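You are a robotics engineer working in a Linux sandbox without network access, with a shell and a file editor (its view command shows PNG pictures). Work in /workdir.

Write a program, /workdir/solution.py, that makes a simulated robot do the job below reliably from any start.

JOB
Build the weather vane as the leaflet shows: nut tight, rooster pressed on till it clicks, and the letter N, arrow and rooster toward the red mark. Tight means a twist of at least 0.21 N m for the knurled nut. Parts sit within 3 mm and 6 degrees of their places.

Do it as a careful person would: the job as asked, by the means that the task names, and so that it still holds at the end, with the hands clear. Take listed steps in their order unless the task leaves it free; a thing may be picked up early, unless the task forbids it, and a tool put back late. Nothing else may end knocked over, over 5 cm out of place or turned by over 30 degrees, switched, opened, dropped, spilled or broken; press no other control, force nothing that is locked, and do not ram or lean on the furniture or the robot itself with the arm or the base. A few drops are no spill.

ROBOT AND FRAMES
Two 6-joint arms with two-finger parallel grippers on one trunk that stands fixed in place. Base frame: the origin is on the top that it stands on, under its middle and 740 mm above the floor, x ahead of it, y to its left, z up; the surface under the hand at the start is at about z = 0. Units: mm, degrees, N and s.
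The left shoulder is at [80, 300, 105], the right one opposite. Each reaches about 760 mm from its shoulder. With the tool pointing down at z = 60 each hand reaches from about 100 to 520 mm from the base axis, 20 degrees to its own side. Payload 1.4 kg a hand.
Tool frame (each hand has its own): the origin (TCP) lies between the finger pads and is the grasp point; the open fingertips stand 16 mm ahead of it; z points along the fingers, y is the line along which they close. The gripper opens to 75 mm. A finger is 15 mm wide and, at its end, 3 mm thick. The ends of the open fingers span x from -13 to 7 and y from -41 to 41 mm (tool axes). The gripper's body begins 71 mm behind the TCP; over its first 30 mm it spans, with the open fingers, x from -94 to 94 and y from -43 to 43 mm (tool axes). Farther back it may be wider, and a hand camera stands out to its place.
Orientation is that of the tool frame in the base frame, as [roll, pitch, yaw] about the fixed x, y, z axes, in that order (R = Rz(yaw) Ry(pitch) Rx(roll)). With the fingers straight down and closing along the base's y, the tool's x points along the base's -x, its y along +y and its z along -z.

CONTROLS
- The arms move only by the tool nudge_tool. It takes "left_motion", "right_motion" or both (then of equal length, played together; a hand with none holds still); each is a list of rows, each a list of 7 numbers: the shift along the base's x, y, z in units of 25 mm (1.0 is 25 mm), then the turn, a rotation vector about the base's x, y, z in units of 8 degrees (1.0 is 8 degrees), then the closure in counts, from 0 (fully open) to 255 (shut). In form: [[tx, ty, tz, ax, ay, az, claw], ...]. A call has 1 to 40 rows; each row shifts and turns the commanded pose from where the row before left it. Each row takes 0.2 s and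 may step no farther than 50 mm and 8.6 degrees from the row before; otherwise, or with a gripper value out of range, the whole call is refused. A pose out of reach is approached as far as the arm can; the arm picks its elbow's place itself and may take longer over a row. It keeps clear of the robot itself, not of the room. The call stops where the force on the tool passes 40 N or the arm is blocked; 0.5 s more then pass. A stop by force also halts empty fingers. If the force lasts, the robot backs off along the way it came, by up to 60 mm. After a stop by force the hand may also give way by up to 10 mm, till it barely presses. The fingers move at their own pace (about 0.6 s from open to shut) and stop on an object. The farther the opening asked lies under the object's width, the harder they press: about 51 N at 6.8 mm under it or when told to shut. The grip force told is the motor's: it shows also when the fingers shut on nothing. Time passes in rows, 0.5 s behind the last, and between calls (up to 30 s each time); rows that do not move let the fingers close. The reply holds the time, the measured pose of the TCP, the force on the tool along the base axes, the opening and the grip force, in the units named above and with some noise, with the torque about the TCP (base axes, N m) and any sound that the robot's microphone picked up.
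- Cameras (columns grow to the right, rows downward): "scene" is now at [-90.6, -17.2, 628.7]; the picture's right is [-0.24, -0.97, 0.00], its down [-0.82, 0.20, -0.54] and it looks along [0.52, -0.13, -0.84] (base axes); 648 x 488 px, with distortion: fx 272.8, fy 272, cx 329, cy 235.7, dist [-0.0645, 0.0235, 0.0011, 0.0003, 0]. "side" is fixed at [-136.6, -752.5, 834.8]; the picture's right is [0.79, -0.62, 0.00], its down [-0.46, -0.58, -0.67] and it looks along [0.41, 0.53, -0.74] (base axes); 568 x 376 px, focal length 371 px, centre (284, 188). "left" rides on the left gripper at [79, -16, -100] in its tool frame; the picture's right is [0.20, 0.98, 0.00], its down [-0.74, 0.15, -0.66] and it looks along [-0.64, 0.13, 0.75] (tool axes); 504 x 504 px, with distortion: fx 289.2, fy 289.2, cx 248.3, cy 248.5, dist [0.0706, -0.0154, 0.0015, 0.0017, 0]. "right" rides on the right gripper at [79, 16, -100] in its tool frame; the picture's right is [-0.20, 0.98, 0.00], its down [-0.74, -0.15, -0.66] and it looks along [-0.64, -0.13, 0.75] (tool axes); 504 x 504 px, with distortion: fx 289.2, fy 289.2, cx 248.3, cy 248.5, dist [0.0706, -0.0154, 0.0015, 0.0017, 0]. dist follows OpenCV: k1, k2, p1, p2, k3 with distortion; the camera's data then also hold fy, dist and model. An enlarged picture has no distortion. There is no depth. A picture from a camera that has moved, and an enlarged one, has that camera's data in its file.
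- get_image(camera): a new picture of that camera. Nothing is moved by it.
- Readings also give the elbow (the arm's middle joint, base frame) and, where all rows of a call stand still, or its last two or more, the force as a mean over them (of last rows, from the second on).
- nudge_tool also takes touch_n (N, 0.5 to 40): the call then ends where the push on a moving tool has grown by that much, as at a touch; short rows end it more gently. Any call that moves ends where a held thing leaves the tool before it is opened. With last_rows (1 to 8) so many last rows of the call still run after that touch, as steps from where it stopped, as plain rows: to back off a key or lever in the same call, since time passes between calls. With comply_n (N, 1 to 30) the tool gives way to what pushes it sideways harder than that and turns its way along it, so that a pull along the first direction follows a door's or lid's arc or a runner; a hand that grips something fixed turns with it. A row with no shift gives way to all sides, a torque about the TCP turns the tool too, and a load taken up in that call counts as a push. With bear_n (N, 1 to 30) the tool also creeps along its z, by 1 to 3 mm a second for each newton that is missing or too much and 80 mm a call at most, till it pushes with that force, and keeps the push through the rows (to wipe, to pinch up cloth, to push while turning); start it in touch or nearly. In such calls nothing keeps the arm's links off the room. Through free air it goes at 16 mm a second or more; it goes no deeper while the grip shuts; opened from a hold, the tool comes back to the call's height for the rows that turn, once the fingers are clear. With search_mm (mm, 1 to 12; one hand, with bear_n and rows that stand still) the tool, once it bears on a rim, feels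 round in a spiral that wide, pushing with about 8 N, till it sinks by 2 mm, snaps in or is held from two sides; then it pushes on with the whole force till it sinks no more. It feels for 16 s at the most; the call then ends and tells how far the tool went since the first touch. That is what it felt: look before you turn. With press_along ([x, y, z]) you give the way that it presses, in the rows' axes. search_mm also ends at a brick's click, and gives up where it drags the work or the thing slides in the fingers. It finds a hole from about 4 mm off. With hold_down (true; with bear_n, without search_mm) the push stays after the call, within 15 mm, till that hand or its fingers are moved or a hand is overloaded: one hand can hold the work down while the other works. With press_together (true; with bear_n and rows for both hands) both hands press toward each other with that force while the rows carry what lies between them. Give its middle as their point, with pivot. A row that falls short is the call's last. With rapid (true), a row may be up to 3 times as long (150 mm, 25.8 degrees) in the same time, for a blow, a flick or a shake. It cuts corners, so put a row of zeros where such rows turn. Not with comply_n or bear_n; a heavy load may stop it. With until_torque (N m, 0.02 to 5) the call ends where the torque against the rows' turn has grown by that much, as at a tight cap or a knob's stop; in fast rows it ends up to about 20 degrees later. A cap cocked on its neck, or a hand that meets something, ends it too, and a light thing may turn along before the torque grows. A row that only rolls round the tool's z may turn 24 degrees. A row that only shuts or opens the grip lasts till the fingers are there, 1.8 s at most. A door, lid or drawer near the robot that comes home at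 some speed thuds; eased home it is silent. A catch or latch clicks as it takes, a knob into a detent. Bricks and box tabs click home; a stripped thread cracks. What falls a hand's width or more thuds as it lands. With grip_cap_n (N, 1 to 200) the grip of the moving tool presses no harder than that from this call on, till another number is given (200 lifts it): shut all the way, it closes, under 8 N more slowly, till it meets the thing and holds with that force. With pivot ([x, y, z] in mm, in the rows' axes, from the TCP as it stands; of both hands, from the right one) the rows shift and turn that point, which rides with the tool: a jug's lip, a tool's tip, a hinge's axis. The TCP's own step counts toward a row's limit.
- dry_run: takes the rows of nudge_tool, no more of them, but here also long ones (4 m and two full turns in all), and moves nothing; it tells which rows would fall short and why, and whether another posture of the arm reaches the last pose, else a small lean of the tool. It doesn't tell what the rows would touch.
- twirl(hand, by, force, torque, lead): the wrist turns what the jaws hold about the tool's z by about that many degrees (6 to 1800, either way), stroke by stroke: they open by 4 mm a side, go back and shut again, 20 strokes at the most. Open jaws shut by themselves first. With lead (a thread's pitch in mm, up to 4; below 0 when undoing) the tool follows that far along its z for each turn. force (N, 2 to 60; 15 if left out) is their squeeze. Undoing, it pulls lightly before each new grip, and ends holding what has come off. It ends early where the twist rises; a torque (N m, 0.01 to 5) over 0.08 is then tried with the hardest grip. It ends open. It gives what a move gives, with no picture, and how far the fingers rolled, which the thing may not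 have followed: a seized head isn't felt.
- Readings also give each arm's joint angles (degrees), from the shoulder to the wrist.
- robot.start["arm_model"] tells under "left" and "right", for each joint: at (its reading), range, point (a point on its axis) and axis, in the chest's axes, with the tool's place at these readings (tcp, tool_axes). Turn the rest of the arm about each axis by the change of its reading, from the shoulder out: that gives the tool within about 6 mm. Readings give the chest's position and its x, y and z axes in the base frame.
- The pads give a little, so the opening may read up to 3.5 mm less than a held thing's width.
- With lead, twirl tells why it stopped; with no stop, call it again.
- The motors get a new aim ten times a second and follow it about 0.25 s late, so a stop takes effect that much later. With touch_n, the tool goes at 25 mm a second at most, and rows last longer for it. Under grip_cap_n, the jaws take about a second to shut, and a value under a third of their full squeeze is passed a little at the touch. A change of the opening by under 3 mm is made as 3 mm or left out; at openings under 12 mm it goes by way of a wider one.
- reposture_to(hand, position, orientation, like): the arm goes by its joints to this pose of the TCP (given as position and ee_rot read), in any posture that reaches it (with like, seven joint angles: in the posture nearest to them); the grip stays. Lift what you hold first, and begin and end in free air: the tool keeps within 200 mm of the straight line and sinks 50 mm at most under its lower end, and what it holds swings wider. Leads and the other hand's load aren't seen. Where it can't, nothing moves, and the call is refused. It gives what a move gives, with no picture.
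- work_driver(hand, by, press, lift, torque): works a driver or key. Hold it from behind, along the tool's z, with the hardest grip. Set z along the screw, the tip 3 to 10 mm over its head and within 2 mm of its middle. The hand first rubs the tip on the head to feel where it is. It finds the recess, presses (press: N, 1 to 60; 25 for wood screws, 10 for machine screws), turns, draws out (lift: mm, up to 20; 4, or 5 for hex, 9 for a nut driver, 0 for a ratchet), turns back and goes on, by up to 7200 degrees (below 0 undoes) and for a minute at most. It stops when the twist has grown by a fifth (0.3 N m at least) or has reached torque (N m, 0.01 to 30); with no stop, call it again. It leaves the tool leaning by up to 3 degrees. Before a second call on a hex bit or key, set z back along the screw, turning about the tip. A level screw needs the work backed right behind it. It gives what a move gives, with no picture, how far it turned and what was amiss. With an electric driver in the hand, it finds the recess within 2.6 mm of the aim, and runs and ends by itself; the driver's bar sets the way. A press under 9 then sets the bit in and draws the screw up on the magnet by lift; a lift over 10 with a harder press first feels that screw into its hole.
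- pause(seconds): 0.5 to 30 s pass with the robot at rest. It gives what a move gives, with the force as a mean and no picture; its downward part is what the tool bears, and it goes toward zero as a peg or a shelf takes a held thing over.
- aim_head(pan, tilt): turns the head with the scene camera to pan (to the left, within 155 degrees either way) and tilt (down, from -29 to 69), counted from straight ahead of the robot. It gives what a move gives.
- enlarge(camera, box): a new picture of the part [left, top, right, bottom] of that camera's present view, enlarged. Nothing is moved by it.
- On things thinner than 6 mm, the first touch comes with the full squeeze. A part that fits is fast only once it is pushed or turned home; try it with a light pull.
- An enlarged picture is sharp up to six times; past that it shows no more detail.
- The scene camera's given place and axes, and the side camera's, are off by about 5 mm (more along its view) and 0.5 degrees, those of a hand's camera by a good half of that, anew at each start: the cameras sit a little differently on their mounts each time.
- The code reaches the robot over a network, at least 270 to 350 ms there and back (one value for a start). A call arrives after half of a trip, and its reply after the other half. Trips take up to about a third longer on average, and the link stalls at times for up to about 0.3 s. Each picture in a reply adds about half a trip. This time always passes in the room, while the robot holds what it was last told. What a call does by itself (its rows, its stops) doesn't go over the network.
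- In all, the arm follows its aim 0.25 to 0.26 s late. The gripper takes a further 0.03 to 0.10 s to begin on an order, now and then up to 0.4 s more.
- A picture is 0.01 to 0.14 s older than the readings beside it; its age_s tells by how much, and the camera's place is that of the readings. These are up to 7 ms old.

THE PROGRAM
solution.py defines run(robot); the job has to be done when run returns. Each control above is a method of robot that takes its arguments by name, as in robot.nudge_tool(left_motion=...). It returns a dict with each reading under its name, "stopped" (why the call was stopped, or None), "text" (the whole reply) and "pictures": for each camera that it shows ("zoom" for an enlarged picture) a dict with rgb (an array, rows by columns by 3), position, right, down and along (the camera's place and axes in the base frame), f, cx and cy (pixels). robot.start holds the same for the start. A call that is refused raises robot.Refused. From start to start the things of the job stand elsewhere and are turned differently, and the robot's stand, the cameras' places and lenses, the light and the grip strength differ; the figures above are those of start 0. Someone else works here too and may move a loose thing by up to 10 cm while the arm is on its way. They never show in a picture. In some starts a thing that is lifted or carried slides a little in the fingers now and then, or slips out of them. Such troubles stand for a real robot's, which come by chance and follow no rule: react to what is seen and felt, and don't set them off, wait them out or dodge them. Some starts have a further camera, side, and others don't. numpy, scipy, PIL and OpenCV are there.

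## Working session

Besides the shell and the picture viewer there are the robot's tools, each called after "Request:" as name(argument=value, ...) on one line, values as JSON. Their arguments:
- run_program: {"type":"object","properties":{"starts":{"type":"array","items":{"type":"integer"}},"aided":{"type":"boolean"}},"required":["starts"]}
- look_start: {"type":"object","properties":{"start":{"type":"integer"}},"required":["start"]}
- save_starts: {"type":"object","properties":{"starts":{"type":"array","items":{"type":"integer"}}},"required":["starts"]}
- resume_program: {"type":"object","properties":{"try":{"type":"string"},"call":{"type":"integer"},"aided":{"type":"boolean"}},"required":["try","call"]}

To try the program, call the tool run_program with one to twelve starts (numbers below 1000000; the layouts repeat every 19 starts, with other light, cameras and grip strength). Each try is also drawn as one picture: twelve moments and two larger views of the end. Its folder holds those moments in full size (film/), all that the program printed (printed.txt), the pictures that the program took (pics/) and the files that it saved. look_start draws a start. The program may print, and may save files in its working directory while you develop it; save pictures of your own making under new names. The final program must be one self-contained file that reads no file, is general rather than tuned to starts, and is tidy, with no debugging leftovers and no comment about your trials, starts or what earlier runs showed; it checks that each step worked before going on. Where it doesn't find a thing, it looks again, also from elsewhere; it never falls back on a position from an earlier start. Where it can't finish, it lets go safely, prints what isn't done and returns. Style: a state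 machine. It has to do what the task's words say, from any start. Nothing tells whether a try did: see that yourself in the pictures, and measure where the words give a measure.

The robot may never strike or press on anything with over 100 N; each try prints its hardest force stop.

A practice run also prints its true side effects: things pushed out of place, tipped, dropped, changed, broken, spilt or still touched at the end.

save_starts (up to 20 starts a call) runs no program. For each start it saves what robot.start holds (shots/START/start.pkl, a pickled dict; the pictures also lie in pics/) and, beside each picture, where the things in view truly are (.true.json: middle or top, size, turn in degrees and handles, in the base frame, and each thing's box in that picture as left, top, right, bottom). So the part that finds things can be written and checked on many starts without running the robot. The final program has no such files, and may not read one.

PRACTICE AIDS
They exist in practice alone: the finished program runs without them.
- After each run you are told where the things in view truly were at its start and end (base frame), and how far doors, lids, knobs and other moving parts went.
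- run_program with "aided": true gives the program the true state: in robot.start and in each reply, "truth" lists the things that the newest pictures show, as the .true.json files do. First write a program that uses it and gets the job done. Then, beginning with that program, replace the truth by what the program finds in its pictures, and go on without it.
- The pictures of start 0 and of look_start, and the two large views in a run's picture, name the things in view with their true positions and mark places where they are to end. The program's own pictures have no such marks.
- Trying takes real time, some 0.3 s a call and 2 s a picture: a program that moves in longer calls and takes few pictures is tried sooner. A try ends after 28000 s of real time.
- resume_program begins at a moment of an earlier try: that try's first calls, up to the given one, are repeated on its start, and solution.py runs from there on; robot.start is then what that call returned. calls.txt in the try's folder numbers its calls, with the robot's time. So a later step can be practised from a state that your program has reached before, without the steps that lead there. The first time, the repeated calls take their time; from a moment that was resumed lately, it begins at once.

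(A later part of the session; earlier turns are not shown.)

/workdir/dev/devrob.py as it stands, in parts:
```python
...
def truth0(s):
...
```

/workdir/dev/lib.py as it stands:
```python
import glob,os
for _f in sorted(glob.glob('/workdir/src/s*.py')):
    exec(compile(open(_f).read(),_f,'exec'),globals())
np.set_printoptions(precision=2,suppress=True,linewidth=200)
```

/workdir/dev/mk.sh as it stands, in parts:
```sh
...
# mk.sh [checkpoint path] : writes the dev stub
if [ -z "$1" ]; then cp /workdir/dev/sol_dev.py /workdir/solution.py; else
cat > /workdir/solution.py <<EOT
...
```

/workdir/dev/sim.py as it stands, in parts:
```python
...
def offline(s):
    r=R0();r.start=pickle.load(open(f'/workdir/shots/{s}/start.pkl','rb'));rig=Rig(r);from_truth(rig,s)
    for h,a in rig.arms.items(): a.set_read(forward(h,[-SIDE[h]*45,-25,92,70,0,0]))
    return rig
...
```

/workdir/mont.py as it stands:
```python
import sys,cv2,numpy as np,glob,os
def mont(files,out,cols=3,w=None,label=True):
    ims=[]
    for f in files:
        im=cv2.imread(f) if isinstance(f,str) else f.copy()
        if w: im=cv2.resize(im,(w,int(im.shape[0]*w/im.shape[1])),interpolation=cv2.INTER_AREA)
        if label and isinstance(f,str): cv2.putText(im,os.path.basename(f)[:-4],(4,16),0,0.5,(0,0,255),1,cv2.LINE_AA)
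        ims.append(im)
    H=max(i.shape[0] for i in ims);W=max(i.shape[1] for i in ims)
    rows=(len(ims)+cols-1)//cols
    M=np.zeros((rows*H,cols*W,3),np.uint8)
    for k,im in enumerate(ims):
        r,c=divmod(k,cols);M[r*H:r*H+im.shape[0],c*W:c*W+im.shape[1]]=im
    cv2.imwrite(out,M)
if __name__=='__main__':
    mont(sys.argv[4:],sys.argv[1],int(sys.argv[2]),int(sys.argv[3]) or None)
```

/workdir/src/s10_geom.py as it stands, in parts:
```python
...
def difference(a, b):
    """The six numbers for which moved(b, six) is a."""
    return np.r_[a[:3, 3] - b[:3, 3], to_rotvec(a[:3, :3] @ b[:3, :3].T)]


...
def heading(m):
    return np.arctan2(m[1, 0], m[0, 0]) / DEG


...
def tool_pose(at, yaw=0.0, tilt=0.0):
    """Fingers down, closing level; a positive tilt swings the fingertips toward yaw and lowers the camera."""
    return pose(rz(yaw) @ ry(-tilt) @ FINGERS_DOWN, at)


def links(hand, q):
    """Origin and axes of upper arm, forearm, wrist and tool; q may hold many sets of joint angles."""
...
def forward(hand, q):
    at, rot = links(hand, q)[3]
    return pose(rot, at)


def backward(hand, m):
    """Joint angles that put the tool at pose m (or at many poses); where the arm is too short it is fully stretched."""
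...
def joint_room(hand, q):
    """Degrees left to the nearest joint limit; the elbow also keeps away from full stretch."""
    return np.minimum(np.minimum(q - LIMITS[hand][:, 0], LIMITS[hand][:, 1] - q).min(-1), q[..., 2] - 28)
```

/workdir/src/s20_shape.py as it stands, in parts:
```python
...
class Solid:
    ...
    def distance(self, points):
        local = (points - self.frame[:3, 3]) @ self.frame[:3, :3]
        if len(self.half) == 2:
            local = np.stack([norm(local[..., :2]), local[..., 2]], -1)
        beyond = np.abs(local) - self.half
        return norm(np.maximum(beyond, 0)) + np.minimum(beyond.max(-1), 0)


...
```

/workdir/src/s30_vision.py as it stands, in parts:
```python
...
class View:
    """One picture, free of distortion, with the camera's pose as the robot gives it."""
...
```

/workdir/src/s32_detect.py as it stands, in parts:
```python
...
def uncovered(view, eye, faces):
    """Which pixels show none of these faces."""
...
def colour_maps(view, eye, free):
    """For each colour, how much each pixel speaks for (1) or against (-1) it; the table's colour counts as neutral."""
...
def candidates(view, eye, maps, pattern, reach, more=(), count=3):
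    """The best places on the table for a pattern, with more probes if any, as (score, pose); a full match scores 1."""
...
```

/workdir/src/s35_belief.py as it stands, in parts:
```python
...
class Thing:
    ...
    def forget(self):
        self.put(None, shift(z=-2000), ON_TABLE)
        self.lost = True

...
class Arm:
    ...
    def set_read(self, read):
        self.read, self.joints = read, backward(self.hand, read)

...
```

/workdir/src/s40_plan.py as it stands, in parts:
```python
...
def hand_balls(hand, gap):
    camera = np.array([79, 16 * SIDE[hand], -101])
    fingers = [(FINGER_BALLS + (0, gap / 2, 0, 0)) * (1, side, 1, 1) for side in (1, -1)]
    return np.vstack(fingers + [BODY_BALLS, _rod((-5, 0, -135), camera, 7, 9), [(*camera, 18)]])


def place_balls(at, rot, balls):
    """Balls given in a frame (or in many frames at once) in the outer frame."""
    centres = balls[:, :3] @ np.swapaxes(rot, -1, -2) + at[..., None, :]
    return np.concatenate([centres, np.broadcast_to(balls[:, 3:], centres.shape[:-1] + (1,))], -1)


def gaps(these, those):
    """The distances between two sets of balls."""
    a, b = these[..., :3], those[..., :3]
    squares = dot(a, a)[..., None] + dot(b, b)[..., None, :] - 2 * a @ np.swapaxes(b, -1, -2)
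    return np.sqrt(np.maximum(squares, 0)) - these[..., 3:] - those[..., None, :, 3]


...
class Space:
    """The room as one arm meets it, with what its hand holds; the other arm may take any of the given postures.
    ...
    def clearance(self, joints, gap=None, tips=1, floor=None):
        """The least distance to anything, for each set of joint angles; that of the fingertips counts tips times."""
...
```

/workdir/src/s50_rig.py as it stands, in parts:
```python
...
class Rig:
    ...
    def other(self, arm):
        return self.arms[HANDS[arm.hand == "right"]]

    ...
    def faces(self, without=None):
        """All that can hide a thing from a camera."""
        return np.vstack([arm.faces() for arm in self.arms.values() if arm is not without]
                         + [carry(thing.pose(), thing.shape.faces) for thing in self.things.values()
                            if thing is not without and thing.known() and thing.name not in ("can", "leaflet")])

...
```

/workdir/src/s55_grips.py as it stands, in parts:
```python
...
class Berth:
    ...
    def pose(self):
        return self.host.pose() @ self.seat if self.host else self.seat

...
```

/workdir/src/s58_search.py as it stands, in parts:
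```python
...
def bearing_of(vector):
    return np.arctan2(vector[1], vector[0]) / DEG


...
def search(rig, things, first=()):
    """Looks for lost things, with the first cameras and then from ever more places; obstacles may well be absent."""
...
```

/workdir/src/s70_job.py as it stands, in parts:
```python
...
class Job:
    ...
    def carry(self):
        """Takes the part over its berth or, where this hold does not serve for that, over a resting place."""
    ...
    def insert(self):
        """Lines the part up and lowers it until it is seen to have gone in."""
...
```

View /workdir/v/a.png

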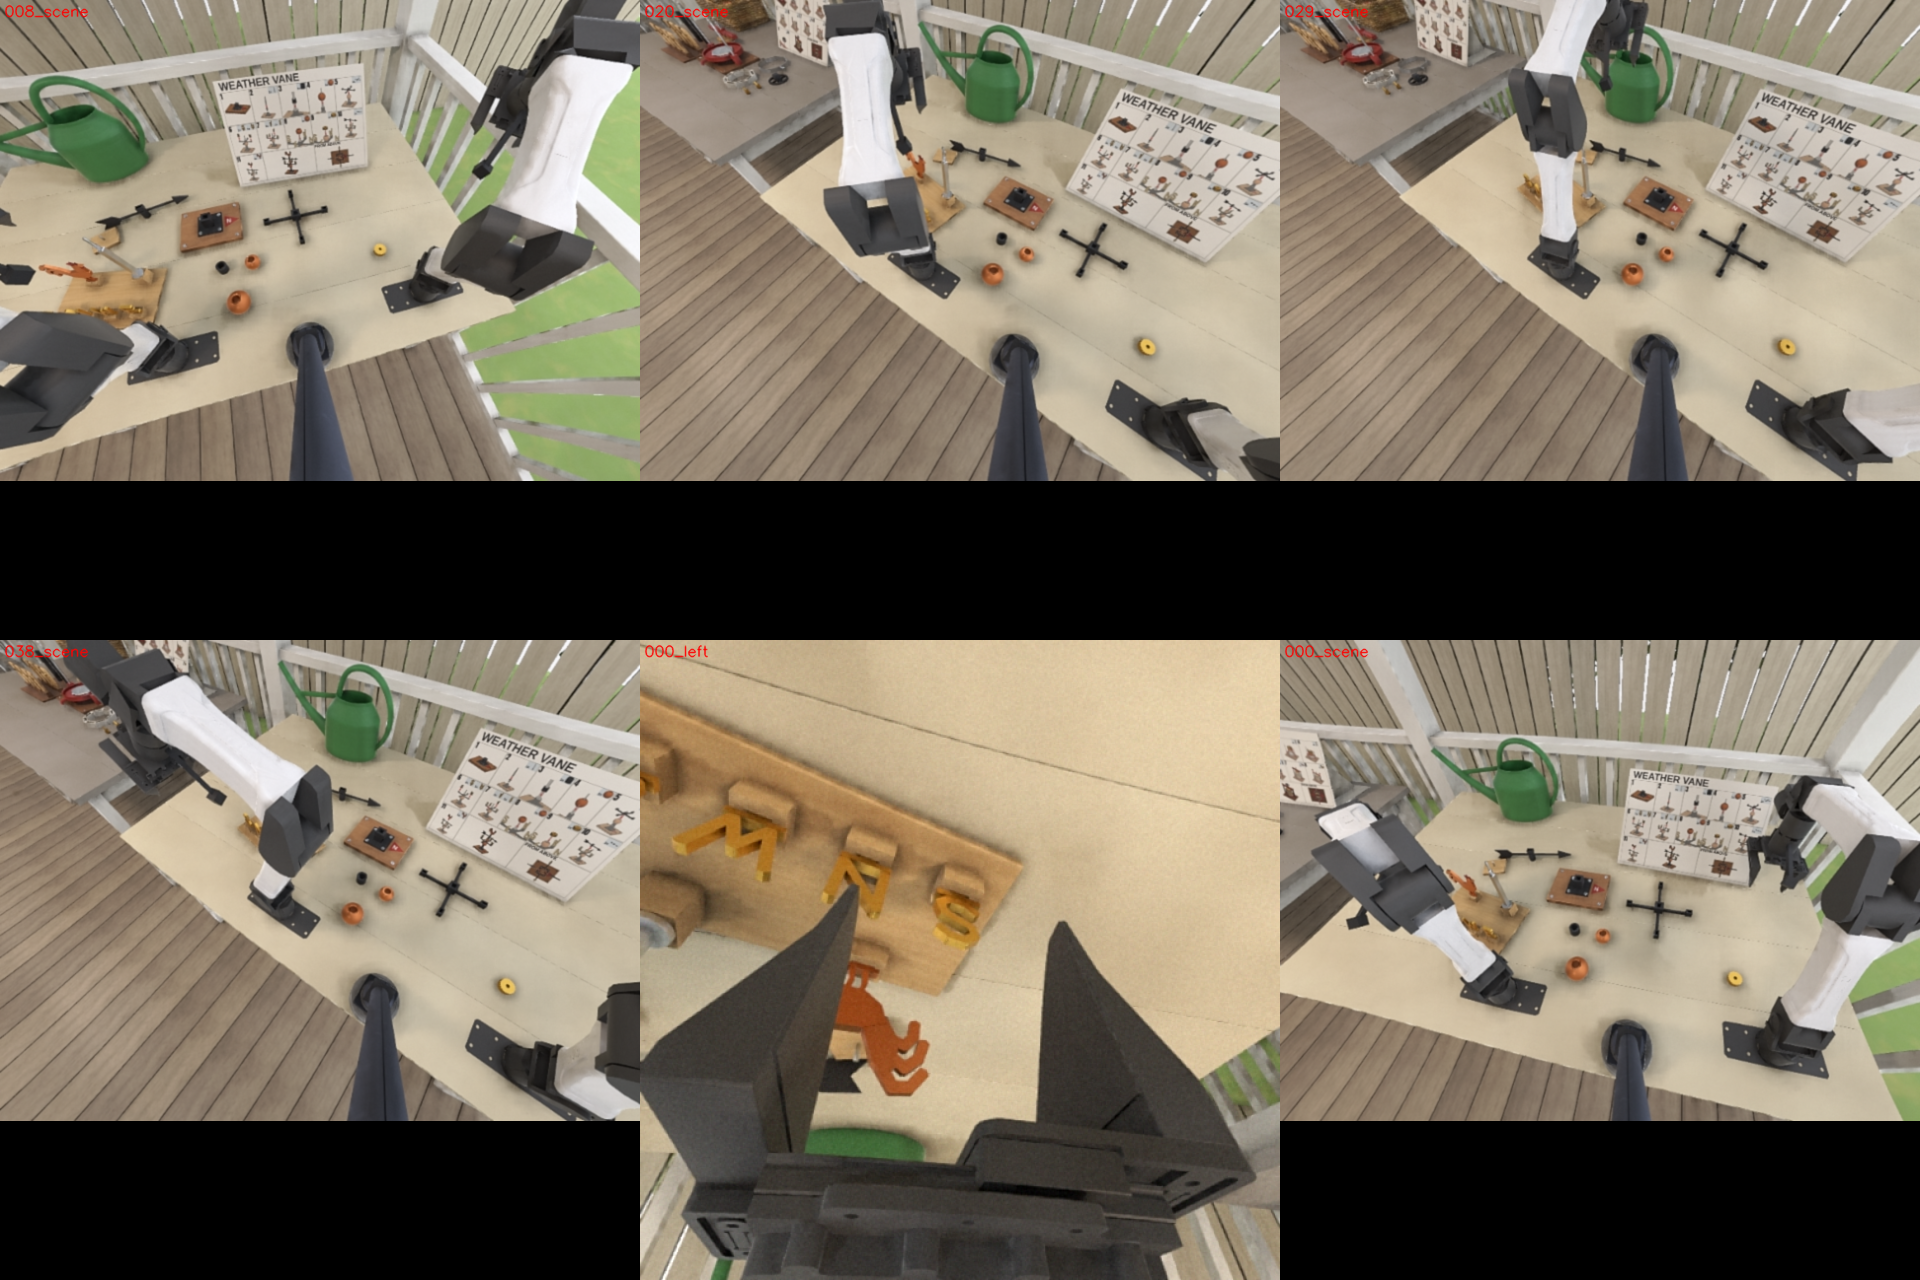

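```bash
cd /workdir; cat dev/devrob.py | head -50; cat > /tmp/r.py <<'E'
import sys;sys.path.insert(0,'/workdir/dev')
from sim import *
import json
def pic(f):
    d=json.load(open(f+'.json'));d['rgb']=cv2.imread(f+'.png')[...,::-1].copy();return d
rig=offline(7)
for t in rig.things.values(): t.forget()
for name,slot in SLOTS.items(): rig.things[name].put(rig.things['holder'],slot,IN_SLOT)
for f,q in (('008',(40,*FOLDED)),('020',(40,*FOLDED)),('025',(15,*RAISED)),('029',(15,*RAISED))):
    for h,a in rig.arms.items(): a.set_read(forward(h,[-SIDE[h]*q[0],*q[1:]]))
    d=pic(f'runs/028_start26/pics/{f}_scene');view=View(d);eye=view.given
    free=uncovered(view,eye,rig.faces());maps=colour_maps(view,eye,free)
    th=rig.things['holder']
    more = [np.c_[carry(other.anchor, LOOKS[name][:, :3]), LOOKS[name][:, 3:]] for name, other in rig.things.items() if other.parent is th and name in LOOKS]
    print(f,[(round(s,2),w[:2,3].round(),round(heading(w))) for s,w in candidates(view,eye,maps*free,PATTERNS['holder'],REACH,more)])
    cv2.imwrite(f'v/m{f}.png',np.hstack([view.rgb[...,::-1]*(0.5+0.5*free[...,None]),np.repeat(((maps[WOOD]*free+1)*127)[...,None],3,2)]).astype(np.uint8))
print(truth0(7)['holder'])
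E
python3 /tmp/r.py; python3 mont.py v/a.png 1 1400 v/m008.png v/m029.png
```

```text
from lib import *
import pickle,json
class Dev:
    """Exploration helper (uses truth)."""
    def __init__(s,robot):
        s.r=robot;s.last=robot.start;s.claw={'left':0,'right':0};s.log=[];s.truth={};s.note(robot.start)
        s.cam=dict(robot.start.get('pictures',{}));s.extra=[];s.load={h:np.zeros((0,4)) for h in HANDS};s.skip=set()
        s.mount={h:inverse(s.pose(h))@campose(s.cam[h]) for h in HANDS if h in s.cam}
    def note(s,r):
        for t in r.get('truth') or []: s.truth[t['name']]=t
        if 'left_position' in r: s.last=r
        return r
    def pose(s,h):
        a=s.last[h+'_ee_rot'];return pose(rz(a[2])@ry(a[1])@rx(a[0]),s.last[h+'_position'])
    def q(s,h): return backward(h,s.pose(h))
    def solids(s):
        o=list(s.extra)
        for n,t in s.truth.items():
            if n in s.skip: continue
            F=pose(rz(t['yaw']),t['centre'])
            if 'leaflet' in n: o.append(Solid(F@pose(rx(-36)),420,20,330))
            elif 'can' in n: o+=[Solid(F@shift(x=70),260,150,302),Solid(F,459,40,302)]
            else: o.append(Solid(F,*t['size']))
        return o
    def space(s,h):
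        return Space(h,s.last[h+'_finger_gap'],s.solids(),s.q(HANDS[h=='right']),s.load[h])
    def rows(s,h,Ms,**kw):
        cur=s.pose(h);rows=[]
        for M in Ms:
            d=difference(M,cur);rows.append([float(x) for x in np.r_[d[:3]/25,d[3:]/8]]+[s.claw[h]]);cur=M
        for i in range(0,len(rows),40):
            s.note(s.r.nudge_tool(**{h+'_motion':rows[i:i+40]},**kw))
            if s.last['stopped']: print('STOP',s.last['stopped']);break
        return s.last
    def line(s,h,M,mm=25,deg=6,**kw):
        c=s.pose(h);d=difference(M,c)
        n=int(max(1,np.ceil(norm(d[:3])/mm),np.ceil(norm(d[3:])/deg)))
        return s.rows(h,[moved(c,d*k/n) for k in range(1,n+1)],**kw)
    def go(s,h,M,margin=25):
        g=backward(h,M) if M.ndim==2 else M
        way=s.space(h).route(s.q(h),g,margin)
        if way is None: print('no route');return None
        Ms=[];a=s.q(h)
        for b in way:
            n=1
            while 1:
                P=[forward(h,x) for x in np.linspace(a,b,n+1)];d=np.array([difference(A,B) for A,B in zip(P[1:],P)])
                if norm(d[:,:3]).max()<40 and norm(d[:,3:]).max()<7.5: break
                n+=1
            Ms+=P[1:];a=b
008 [(0.47, array([230., 436.]), -100), (0.3, array([242., 502.]), -112)]
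020 [(0.33, array([242., 442.]), -100)]
025 []
029 []
{'name': 'letter holder', 'centre': [239.0, 459.0, 22.0], 'size': [250.0, 150.0, 43.0], 'yaw': -101.0, 'tilt': 0, 'foot_top_z': [0.0, 43.0], 'box': [-10, 39, 305, 284]}
```

View /workdir/v/a.png

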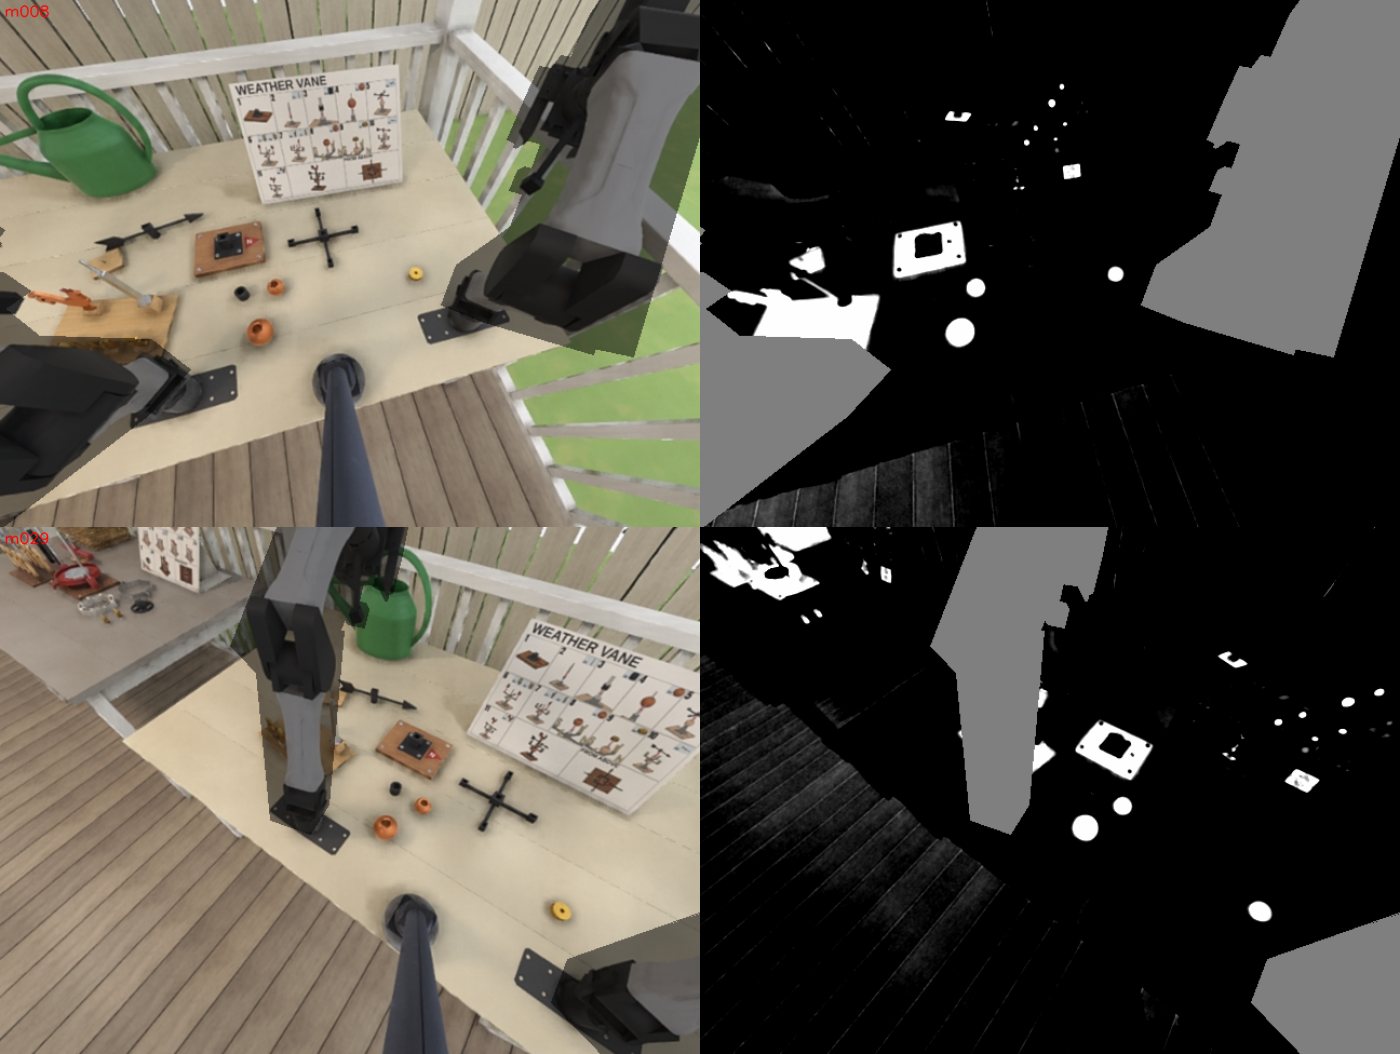

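```bash
cd /workdir
cat > solution.py <<'E'
import sys;sys.path.insert(0,'/workdir/dev')
from lib import *
import pickle
def run(robot):
    rig=Rig(robot);rnd=np.random.default_rng(1);out=[]
    arm=rig.arms['right']
    for k in range(260):
        while 1:
            at=(rnd.uniform(40,300),rnd.uniform(-480,60),rnd.uniform(8,120))
            M=tool_pose(at,bearing_of(np.array(at)-SHOULDER['right'])+rnd.uniform(-70,70),rnd.uniform(-30,70))
            q=backward('right',M)
            if joint_room('right',q)>3 and -15<Space('right',50,[],floor=-100).clearance(q)[0]<70: break
        way=[forward('right',x) for x in np.linspace(arm.joints,q,25)]
        steps=[difference(b,a) for a,b in zip([arm.read]+way[1:],way[1:])]
        rows=[[float(v) for v in (*s[:3]/25,*s[3:]/8,0)] for s in steps]
        try: r=robot.dry_run(right_motion=rows)
        except robot.Refused as e: print('refused',e);continue
        out.append((M,q,r['text']))
        if k<4: print(r['text'][:700],list(r))
    pickle.dump(out,open('probe.pkl','wb'))
E
```

```text
(no output)
```

Request:
run_program(starts=[9])

```text
start 9: the program ran to its end; ended at 91 s after 260 calls; force stops 0; side effects: none; picture: runs/029_start9/film.png
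truly, at the start (base frame, mm): vane mast middle [366.0, 63.0, 115.0], turned -77.0 degrees; spacer sleeve middle [275.0, -77.0, 13.0], turned -78.0 degrees; large copper ball middle [307.0, -560.0, 25.0], turned -151.0 degrees; compass cross middle [288.0, -260.0, 12.0], turned 33.0 degrees; north letter middle [253.0, 149.0, 41.0], turned -77.0 degrees; east letter middle [281.0, 32.0, 41.0], turned -77.0 degrees; south letter middle [239.0, 207.0, 41.0], turned -77.0 degrees; west letter middle [267.0, 90.0, 41.0], turned -77.0 degrees; small copper ball middle [461.0, -396.0, 16.0], turned -63.0 degrees; vane arrow middle [491.0, 136.0, 23.0], turned 109.0 degrees; knurled nut middle [261.0, -434.0, 7.0], turned -79.0 degrees; copper rooster middle [334.0, 198.0, 70.0], turned -77.0 degrees; letter holder middle [304.0, 130.0, 22.0], turned -77.0 degrees; weather vane leaflet middle [670.0, -293.0, 133.0], turned -104.0 degrees; arrow stand middle [543.0, 85.0, 16.0], turned -71.0 degrees; porch watering can middle [740.0, 300.0, 151.0], turned -85.0 degrees
truly, at the end (base frame, mm): vane mast middle [366.0, 63.0, 115.0], turned -77.0 degrees; spacer sleeve middle [275.0, -77.0, 13.0], turned -78.0 degrees; large copper ball middle [307.0, -560.0, 25.0], turned -151.0 degrees; compass cross middle [288.0, -260.0, 12.0], turned 33.0 degrees; north letter middle [253.0, 149.0, 41.0], turned -77.0 degrees; east letter middle [281.0, 32.0, 41.0], turned -77.0 degrees; south letter middle [239.0, 207.0, 41.0], turned -77.0 degrees; west letter middle [267.0, 90.0, 41.0], turned -77.0 degrees; small copper ball middle [461.0, -396.0, 16.0], turned -63.0 degrees; vane arrow middle [491.0, 136.0, 23.0], turned 109.0 degrees; knurled nut middle [261.0, -434.0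, 7.0], turned -79.0 degrees; copper rooster middle [334.0, 198.0, 70.0], turned -77.0 degrees; letter holder middle [304.0, 130.0, 22.0], turned -77.0 degrees; weather vane leaflet middle [670.0, -293.0, 133.0], turned -104.0 degrees; arrow stand middle [543.0, 85.0, 16.0], turned -71.0 degrees; porch watering can middle [740.0, 300.0, 151.0], turned -85.0 degrees
every row is in reach ['stopped', 'text', 'every row is in reach', 'pictures']
every row is in reach ['stopped', 'text', 'every row is in reach', 'pictures']
every row is in reach ['stopped', 'text', 'every row is in reach', 'pictures']
every row is in reach ['stopped', 'text', 'every row is in reach', 'pictures']
```

```bash
cd /workdir; cat > /tmp/r.py <<'E'
import sys;sys.path.insert(0,'/workdir/dev')
from lib import *
import pickle
D=pickle.load(open('runs/029_start9/probe.pkl','rb'))
bad=[d for d in D if 'every row' not in d[2]]
print(len(D),len(bad));print(bad[0][2][:600]);print(bad[5][2][:600])
def parts(q):
    up,fo,wr,to=(place_balls(*l,b) for l,b in zip(links('right',q),(*ARM_BALLS,hand_balls('right',75))))
    B=np.vstack([fo,wr,to]);o=[(s.distance(B[:,:3])-B[:,3]).min() for s in STAND[:2]+STAND[3:5]]
    return np.array(o+[gaps(to,up).min(),gaps(wr,up).min(),(to[:,2]-to[:,3]).min()])
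import re
R=[]
for M,q,t in D:
    last=bool(re.search(r'\b24\b',t.split(':')[0]+t)) and 'every row' not in t
    R.append((parts(q).min(),parts(q).round(),q.round(),M[:3,3].round(),t[:0],'every row' not in t,t))
for r in sorted(R,key=lambda r:r[0]):
    if r[5]: print(r[1],r[2],r[3],re.sub(r'[a-z]{2,}| ','',r[6])[:50])
E
python3 /tmp/r.py | cut -c1-260 | head -70
```

```text
260 44
right hand would fall short: row 22, 23, 24 (row 22: the arm would meet the robot's body; short by 12.0 mm and 4.0 degrees; another posture of the arm reaches the last pose)
right hand would fall short: row 24 (row 24: the arm would meet the robot's body; short by 13.0 mm and 3.0 degrees; no clear posture reaches the last pose from here)
[305. 195.  23.  -7.  40.  35. -30.] [-95. -27. 164.  47.  61.  95.] [ 175. -412.    9.] :19,20,21,22,23,24(19:'s;5.03.0;;[7.0,0.0,13.0])
[-14. -18. 130. 129. 109. 171.  11.] [ 89.  11. 116.  52.  -0. -15.] [ 56. -34.  26.] :22,23,24(22:'s;4.01.0;)
[ 16. -18. 128. 108. 162. 133.  41.] [ 90. -11. 143.   0.  -4.  -3.] [67. 43. 54.] :23,24(23:'s;13.02.0;)
[-14. -15. 140.  96. 157. 148.  11.] [ 81.  -3. 135.  20.  22.  35.] [71. 14. 26.] :23,24(23:'s;8.02.0;)
[-14.  -4. 174. 161. 142. 181.  11.] [ 90.  20. 104.  55.   1.  32.] [83. 14. 26.] :23,24(23:'s;4.01.0;)
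[ 87.  58.  18.  46. -14. 122.  53.] [ 82. -17. 134.  72.   0.  -0.] [  73. -197.   69.] :24(24:'s;10.03.0;)
[-14.  18. 218. 210. 111. 171.   9.] [87. 42. 75. 79. -0.  1.] [81. 34. 25.] :24(24:'s;8.01.0;)
[ 54.  57. -14.  31.  57.  58.  -1.] [ 86. -43. 160.  31.   9.  14.] [  59. -124.   14.] :20,21,22,23,24(20:'s;17.04.0;;[-29.0,-6.0,0.0])
[ 28. -12. 180. 169. 162. 182.  53.] [ 87.   7. 110.  45.  15.  39.] [60. 40. 68.] :24(24:'s;13.03.0;)
[ -5. -12.  82.  70. 103. 117.  20.] [ 97. -20. 143.  32. -13. -25.] [ 50. -65.  35.] :23,24(23:'s;16.03.0;)
[ 22.  58.  45.  31.  58.  58. -11.] [140. -23. 157.  49. -61. -93.] [  41. -123.   27.] :18,19,20,21,22,23,24(18:'s;14.05.0;;[-23.0,6.0,-1
[128. 159. -10.  -3.  34.  21.   5.] [ 70. -74. 169.  41. -32. -30.] [ 176. -189.   24.] :18,19,20,21,22,23,24(18:'s;9.02.0;;[-16.0,-8.0,-2
[250. 135. -10.  70.  35.  75.  65.] [-37. -61. 152.  52. -22. -26.] [ 150. -423.   79.] :22,23,24(22:'s;9.03.0;;[-4.0,10.0,-10.0])
[159. 186.  -8.  25.   8.  69.  26.] [ 41. -51. 152.  65.  -7. -25.] [ 128. -244.   41.] :23,24(23:'s;4.00.0;;[-13.0,8.0,-3.0])
[ -8.   2. 120. 140.  92. 174.  17.] [ 85.  15. 110.  61.   0.  -3.] [ 78. -47.  33.] :24(24:'s;17.03.0;)
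[ 99. 112.  -7.  59.  33.  62.  55.] [100. -69. 155.  59. -30. -36.] [ 100. -173.   69.] :21,22,23,24(21:'s;11.03.0;;[-6.0,-9.0,-11.0])
[ -1.  -6. 186. 148. 179. 165.  24.] [ 91.   8. 122.  45. -52. -84.] [160.  -2.  43.] :22,23,24(22:'s;15.03.0;;[-14.0,20.0,-17.0])
[318. 234.  26.  -6.  68.  90.  -4.] [-88. -17. 147.  55.   5. -43.] [ 107. -415.   12.] :22,23,24(22:'s;7.03.0;)
[ 63. 104.  14.  -6.  27. 109.  -5.] [ 64.   3. 141.  61.  10. -20.] [  59. -200.   11.] :23,24(23:'s;8.01.0;;[0.0,28.0,-10.0])
[ 95. 102.  -4.  50.  25.  85.  58.] [122. -42. 146.  77. -42. -92.] [  76. -180.   72.] :23,24(23:'s;5.02.0;;[-25.0,10.0,-14.0])
[257. 175.  -3.  77.  41.  84.  43.] [-28. -45. 151.  42.  -7. -10.] [ 213. -393.   57.] :22,23,24(22:'s;7.01.0;;[-10.0,8.0,-8.0])
[ -3.   2. 107.  75. 130. 130.  20.] [ 82. -12. 139.  31.  26.  47.] [ 52. -37.  35.] :24(24:'s;20.06.0;;[-9.0,9.0,8.0])
[149. 144.  -2.  52.  16. 106.  60.] [ 55. -34. 140.  74.   0.  40.] [ 136. -241.   75.] :23,24(23:'s;4.01.0;)
[29. 58. 33. 32. 53. 44. -1.] [129. -40. 163.  39. -53. -68.] [  59. -125.   24.] :24(24:'s;11.04.0;;[-12.0,9.0,0.0])
[ 48.  -1.  76.  59.  27. 153.  56.] [ 90.  10. 118.  81.   2.  -3.] [  53. -158.   72.] :23,24(23:'s;6.02.0;)
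[116. 135.  -1.  67.  42.  75.  50.] [ 65. -54. 153.  43. -12. -16.] [ 153. -157.   64.] :22,23,24(22:'s;12.02.0;;[-8.0,-8.0,-9.0])
[ 8. 10. 28. 32. 82. 78. -0.] [ 90. -30. 155.  22.   1.   1.] [ 59. -85.  14.] :23,24(23:'s;3.01.0;;[-11.0,9.0,6.0])
[335. 209.  48.  21.  81.  84.   1.] [-102.  -23.  149.   50.   34.   84.] [  83. -467.   15.] :24(24:'s;10.02.0;;[11.0,8.0,6.0])
[278. 160.  25.   8.  61.  73.   3.] [-97. -35. 153.  49.  17.  51.] [  59. -443.   18.] :24(24:'s;14.02.0;;[21.0,22.0,0.0])
[139. 159.   3.  41.  43.  79.  29.] [ 56. -44. 149.  62. -15. -50.] [ 133. -213.   44.] :24(24:'s;12.01.0;;[-11.0,10.0,-4.0])
[ 28.   4.  65.  25.  63. 126.  18.] [114.  -7. 135.  59.  -7.  45.] [  43. -135.   34.] :21,22,23,24(21:'s;5.03.0;;[14.0,-5.0,3.0])
[287. 178.   4.  25.  32.  62.  33.] [-115.  -35.  152.   78.   58.  109.] [ 137. -417.   67.] :23,24(23:'s;5.05.0;;[4.0,15.0,0.0])
[  6.  13. 103.  72. 136. 109.  20.] [ 70. -15. 149.   4.  39.  36.] [80. -1. 43.] :24(24:'s;19.05.0;)
[129. 159.   6.  59.  33.  93.  19.] [ 49. -31. 147.  49.  -5. -17.] [ 160. -186.   35.] :24(24:'s;5.01.0;;[-12.0,-7.0,-4.0])
[ 84.  75.  29.   6.  51. 100.  14.] [ 79. -19. 144.  59.  -4.  49.] [ 129. -186.   30.] :23,24(23:'s;4.02.0;)
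[221. 211.   7.  47.  34. 106.  46.] [ -8. -25. 140.  71.   4. -31.] [ 156. -279.   61.] :24(24:'s;6.01.0;;[-11.0,10.0,2.0])
[134. 150.   7.  39.  60.  47.  47.] [ 65. -72. 162.  34. -21. -13.] [ 181. -154.   80.] :19,20,21,22,23,24(19:'s;5.02.0;;[-11.0,4.0,-9.0])
[ 46.  18.  42.   8.  31. 127.  16.] [ 89.   3. 134.  65. -13.  30.] [ 123. -177.   32.] :24(24:'s;9.05.0;)
[152. 152.  10.  88.  21. 128.  95.] [ 52. -27. 130.  84.   2. -20.] [  94. -222.  111.] :24(24:'s;7.01.0;;[-13.0,-8.0,2.0])
[51. 46. 36. 11. 67. 99. 18.] [ 89. -25. 144.  58.  -7. -62.] [  44. -155.   33.] :23,24(23:'s;9.01.0;)
[ 64.  51.  32.  32.  14. 132.  40.] [ 82.  -3. 131.  72.  -9.  22.] [ 118. -189.   56.] :23,24(23:'s;5.02.0;)
[268. 122.  17.  51.  66.  72.  59.] [-105.  -51.  153.   45.   45.   48.] [ 111. -476.   80.] :22,23,24(22:'s;12.04.0;)
[327. 205.  25.  43.  29. 118.  51.] [-104.  -23.  137.   68.    1.  -25.] [  51. -422.   66.] :24(24:'s;8.03.0;;[9.0,12.0,0.0])
[50. 71. 32. 37. 76. 63. 27.] [ 87. -47. 158.  30. -20. -23.] [ 111. -111.   41.] :24(24:'s;9.02.0;;[-6.0,-9.0,-10.0])
```

```bash
cd /workdir; cat > /tmp/r.py <<'E'
import sys;sys.path.insert(0,'/workdir/dev')
from lib import *
import pickle,re
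D=pickle.load(open('runs/029_start9/probe.pkl','rb'))
st=pickle.load(open('shots/9/start.pkl','rb'));a=st['right_ee_rot'];q0=backward('right',pose(rz(a[2])@ry(a[1])@rx(a[0]),st['right_position']))
def parts(q):
    up,fo,wr,to=(place_balls(*l,b) for l,b in zip(links('right',q),(*ARM_BALLS,hand_balls('right',75))))
    B=np.vstack([fo,wr,to]);o=[(s.distance(B[:,:3])-B[:,3]) for s in STAND[:2]+STAND[3:5]]
    g=gaps(to,up)
    k=[int(x.argmin())-10 for x in o]+[int(g.min(1).argmin())]
    return np.array([x.min() for x in o]+[g.min(),gaps(wr,up).min()]),k
X=[];Y=[];K=[];Q=[]
for M,q,t in D:
    way=np.linspace(q0,q,25)
    m=re.search(r'short: row (\d+)',t);first=int(m.group(1)) if m else 25
    if m and "body" not in t: print(t[:200]);continue
    for r in range(max(first-3,1),min(first+1,25)):
        p,k=parts(way[r]);X.append(p);Y.append(r>=first);K.append(k);Q.append(way[r])
X=np.array(X);Y=np.array(Y);HB=hand_balls('right',75)
for p,k,q in sorted(zip(X[Y],np.array(K)[Y],np.array(Q)[Y]),key=lambda e:e[0].min()):
    j=p.argmin();print(j,p.round(),q.round(),HB[k[j]].round() if j<5 and k[j]>=0 else k[min(j,4)])
for j in range(5): print(j,np.sort(X[~Y,j])[:25].round())
E
python3 /tmp/r.py | cut -c1-200
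```

```text
1 [ 48. -43.  75.  57.  67. 145.] [100.  -3. 127.  62.  -7.  39.] -1
1 [ 33. -23.  88.  72.  97. 125.] [105. -11. 136.  57. -45. -70.] -1
4 [ 87.  58.  18.  46. -14. 122.] [ 82. -17. 134.  72.   0.  -0.] [  79.   16. -101.   18.]
0 [-14.  18. 218. 210. 111. 171.] [87. 42. 75. 79. -0.  1.] [-1. 40. 13.  2.]
1 [ 28. -12. 180. 169. 162. 182.] [ 87.   7. 110.  45.  15.  39.] [-31.  50. -48.  12.]
0 [-10.   8. 142. 100. 155. 154.] [ 77.  -2. 132.  22.  21.  33.] [ 4. 40. 13.  2.]
0 [ -8.   2. 120. 140.  92. 174.] [ 85.  15. 110.  61.   0.  -3.] [-6. 40. 13.  2.]
2 [165. 188.  -8.  38.   6.  81.] [ 39. -48. 148.  66.  -7. -24.] [  79.   16. -101.   18.]
2 [259. 149.  -7.  90.  30.  97.] [-34. -54. 145.  55. -20. -24.] [  79.   16. -101.   18.]
3 [ 66. 106.  27.  -6.  30. 117.] [ 62.   4. 138.  62.  10. -19.] [  4. -40.  13.   2.]
2 [121. 116.  -6.  92.  22.  97.] [ 88. -57. 144.  62. -26. -31.] [  79.   16. -101.   18.]
0 [ -5.  16. 136. 143. 113. 175.] [ 81.  12. 112.  55.  -0. -14.] [ 4. 40. 13.  2.]
0 [ -3.  16. 174. 163. 141. 182.] [ 86.  20. 102.  56.   1.  31.] [-10.  40.   6.   2.]
0 [ -3.   2. 107.  75. 130. 130.] [ 82. -12. 139.  31.  26.  47.] [ 4. 40. 13.  2.]
0 [  0.   2.  86.  79. 102. 125.] [ 93. -18. 140.  34. -12. -24.] [ 4. 40. 13.  2.]
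2 [97. 85.  1. 59. 26. 95.] [117. -39. 143.  77. -40. -88.] [ -2. -50. -60.  12.]
2 [178. 177.   3.  93.  37.  99.] [ 53. -49. 145.  51. -24. -22.] [  79.   16. -101.   18.]
2 [139. 159.   3.  41.  43.  79.] [ 56. -44. 149.  62. -15. -50.] [ -2. -50. -60.  12.]
1 [ 20.   3. 138. 114. 169. 140.] [ 86. -10. 140.   4.  -3.  -3.] [ -2.  50. -60.  12.]
3 [343. 248.  48.   4.  71. 111.] [-81. -13. 141.  57.   4. -39.] [  4. -40.  13.   2.]
2 [133. 145.   5.  92.  37.  97.] [ 60. -47. 146.  47. -11. -15.] [  79.   16. -101.   18.]
0 [  6.  13. 103.  72. 136. 109.] [ 70. -15. 149.   4.  39.  36.] [ 4. 40. 13.  2.]
2 [129. 159.   6.  59.  33.  93.] [ 49. -31. 147.  49.  -5. -17.] [  79.   16. -101.   18.]
2 [269. 186.   6. 102.  39. 105.] [-25. -39. 144.  45.  -6.  -9.] [  79.   16. -101.   18.]
0 [ 7. 10. 34. 42. 80. 89.] [ 86. -27. 152.  25.   1.   1.] [-10.  40.   6.   2.]
2 [293. 180.   7.  36.  34.  73.] [-110.  -32.  149.   78.   55.  104.] [ -2.  50. -60.  12.]
2 [221. 211.   7.  47.  34. 106.] [ -8. -25. 140.  71.   4. -31.] [  0. -47. -35.  10.]
3 [278. 160.  25.   8.  61.  73.] [-97. -35. 153.  49.  17.  51.] [ 4. 40.  6.  2.]
3 [ 46.  18.  42.   8.  31. 127.] [ 89.   3. 134.  65. -13.  30.] [-6. 40. 13.  2.]
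2 [153. 144.   8.  60.  18. 114.] [ 53. -31. 137.  74.   0.  38.] [ -2.  50. -60.  12.]
2 [152. 152.  10.  88.  21. 128.] [ 52. -27. 130.  84.   2. -20.] [  4. -41.  -2.   4.]
2 [183. 176.  10. 106.  45. 108.] [ 52. -52. 144.  44. -17. -11.] [  79.   16. -101.   18.]
0 [ 10.  23. 193. 156. 183. 170.] [ 83.  10. 118.  48. -48. -77.] [  79.   16. -101.   18.]
2 [ 55.  56.  12.  80.  44. 105.] [ 71. -31. 145.  40.   7.  11.] [  79.   16. -101.   18.]
3 [ 89.  85.  39.  13.  50. 109.] [ 76. -17. 141.  60.  -4.  47.] [-6. 40. 13.  2.]
1 [ 51.  14.  81.  64.  32. 156.] [ 86.  11. 116.  81.   2.  -3.] [-82.  50. -60.  12.]
4 [ 65.  64.  38.  36.  19. 137.] [ 78.  -2. 129.  72.  -8.  21.] [  79.   16. -101.   18.]
2 [289. 123.  20.  76.  56.  95.] [-96. -45. 147.  48.  41.  44.] [  79.   16. -101.   18.]
3 [335. 209.  48.  21.  81.  84.] [-102.  -23.  149.   50.   34.   84.] [  3.  42. -11.   5.]
3 [ 50.  52.  45.  22.  69. 109.] [ 85. -23. 141.  59.  -6. -59.] [  4. -40.  13.   2.]
2 [327. 205.  25.  43.  29. 118.] [-104.  -23.  137.   68.    1.  -25.] [  79.   16. -101.   18.]
3 [343. 237.  52.  28.  85.  98.] [-75. -16. 145.  54.  48.  75.] [  79.   16. -101.   18.]
0 [29. 58. 33. 32. 53. 44.] [129. -40. 163.  39. -53. -68.] [-6. 40. 13.  2.]
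2 [50. 71. 32. 37. 76. 63.] [ 87. -47. 158.  30. -20. -23.] [  79.   16. -101.   18.]
0 [-2.  0.  2.  5.  5.  6.  8.  8.  9. 10. 11. 11. 12. 13. 15. 18. 19. 19. 20. 21. 21. 21. 24. 25. 25.]
1 [-29. -21.  -9.  -8.  -7.  -2.   0.   1.   2.   4.   8.  11.  12.  13.  14.  14.  15.  17.  18.  18.  18.  19.  20.  20.  20.]
2 [-8. -8. -6. -5. -4. -4. -3. -2. -1.  1.  1.  3.  4.  5.  6.  7.  7.  7.  8.  8.  8.  8.  8.  9.  9.]
3 [ 0.  9. 13. 14. 15. 15. 17. 17. 18. 21. 21. 22. 23. 25. 26. 26. 27. 27. 27. 29. 29. 29. 31. 31. 32.]
4 [-11.  -6.  -6.  -6.  -4.   1.   1.   1.   2.   2.   3.   5.   6.   7.   7.   8.  10.  10.  10.  11.  12.  13.  13.  14.  15.]
```

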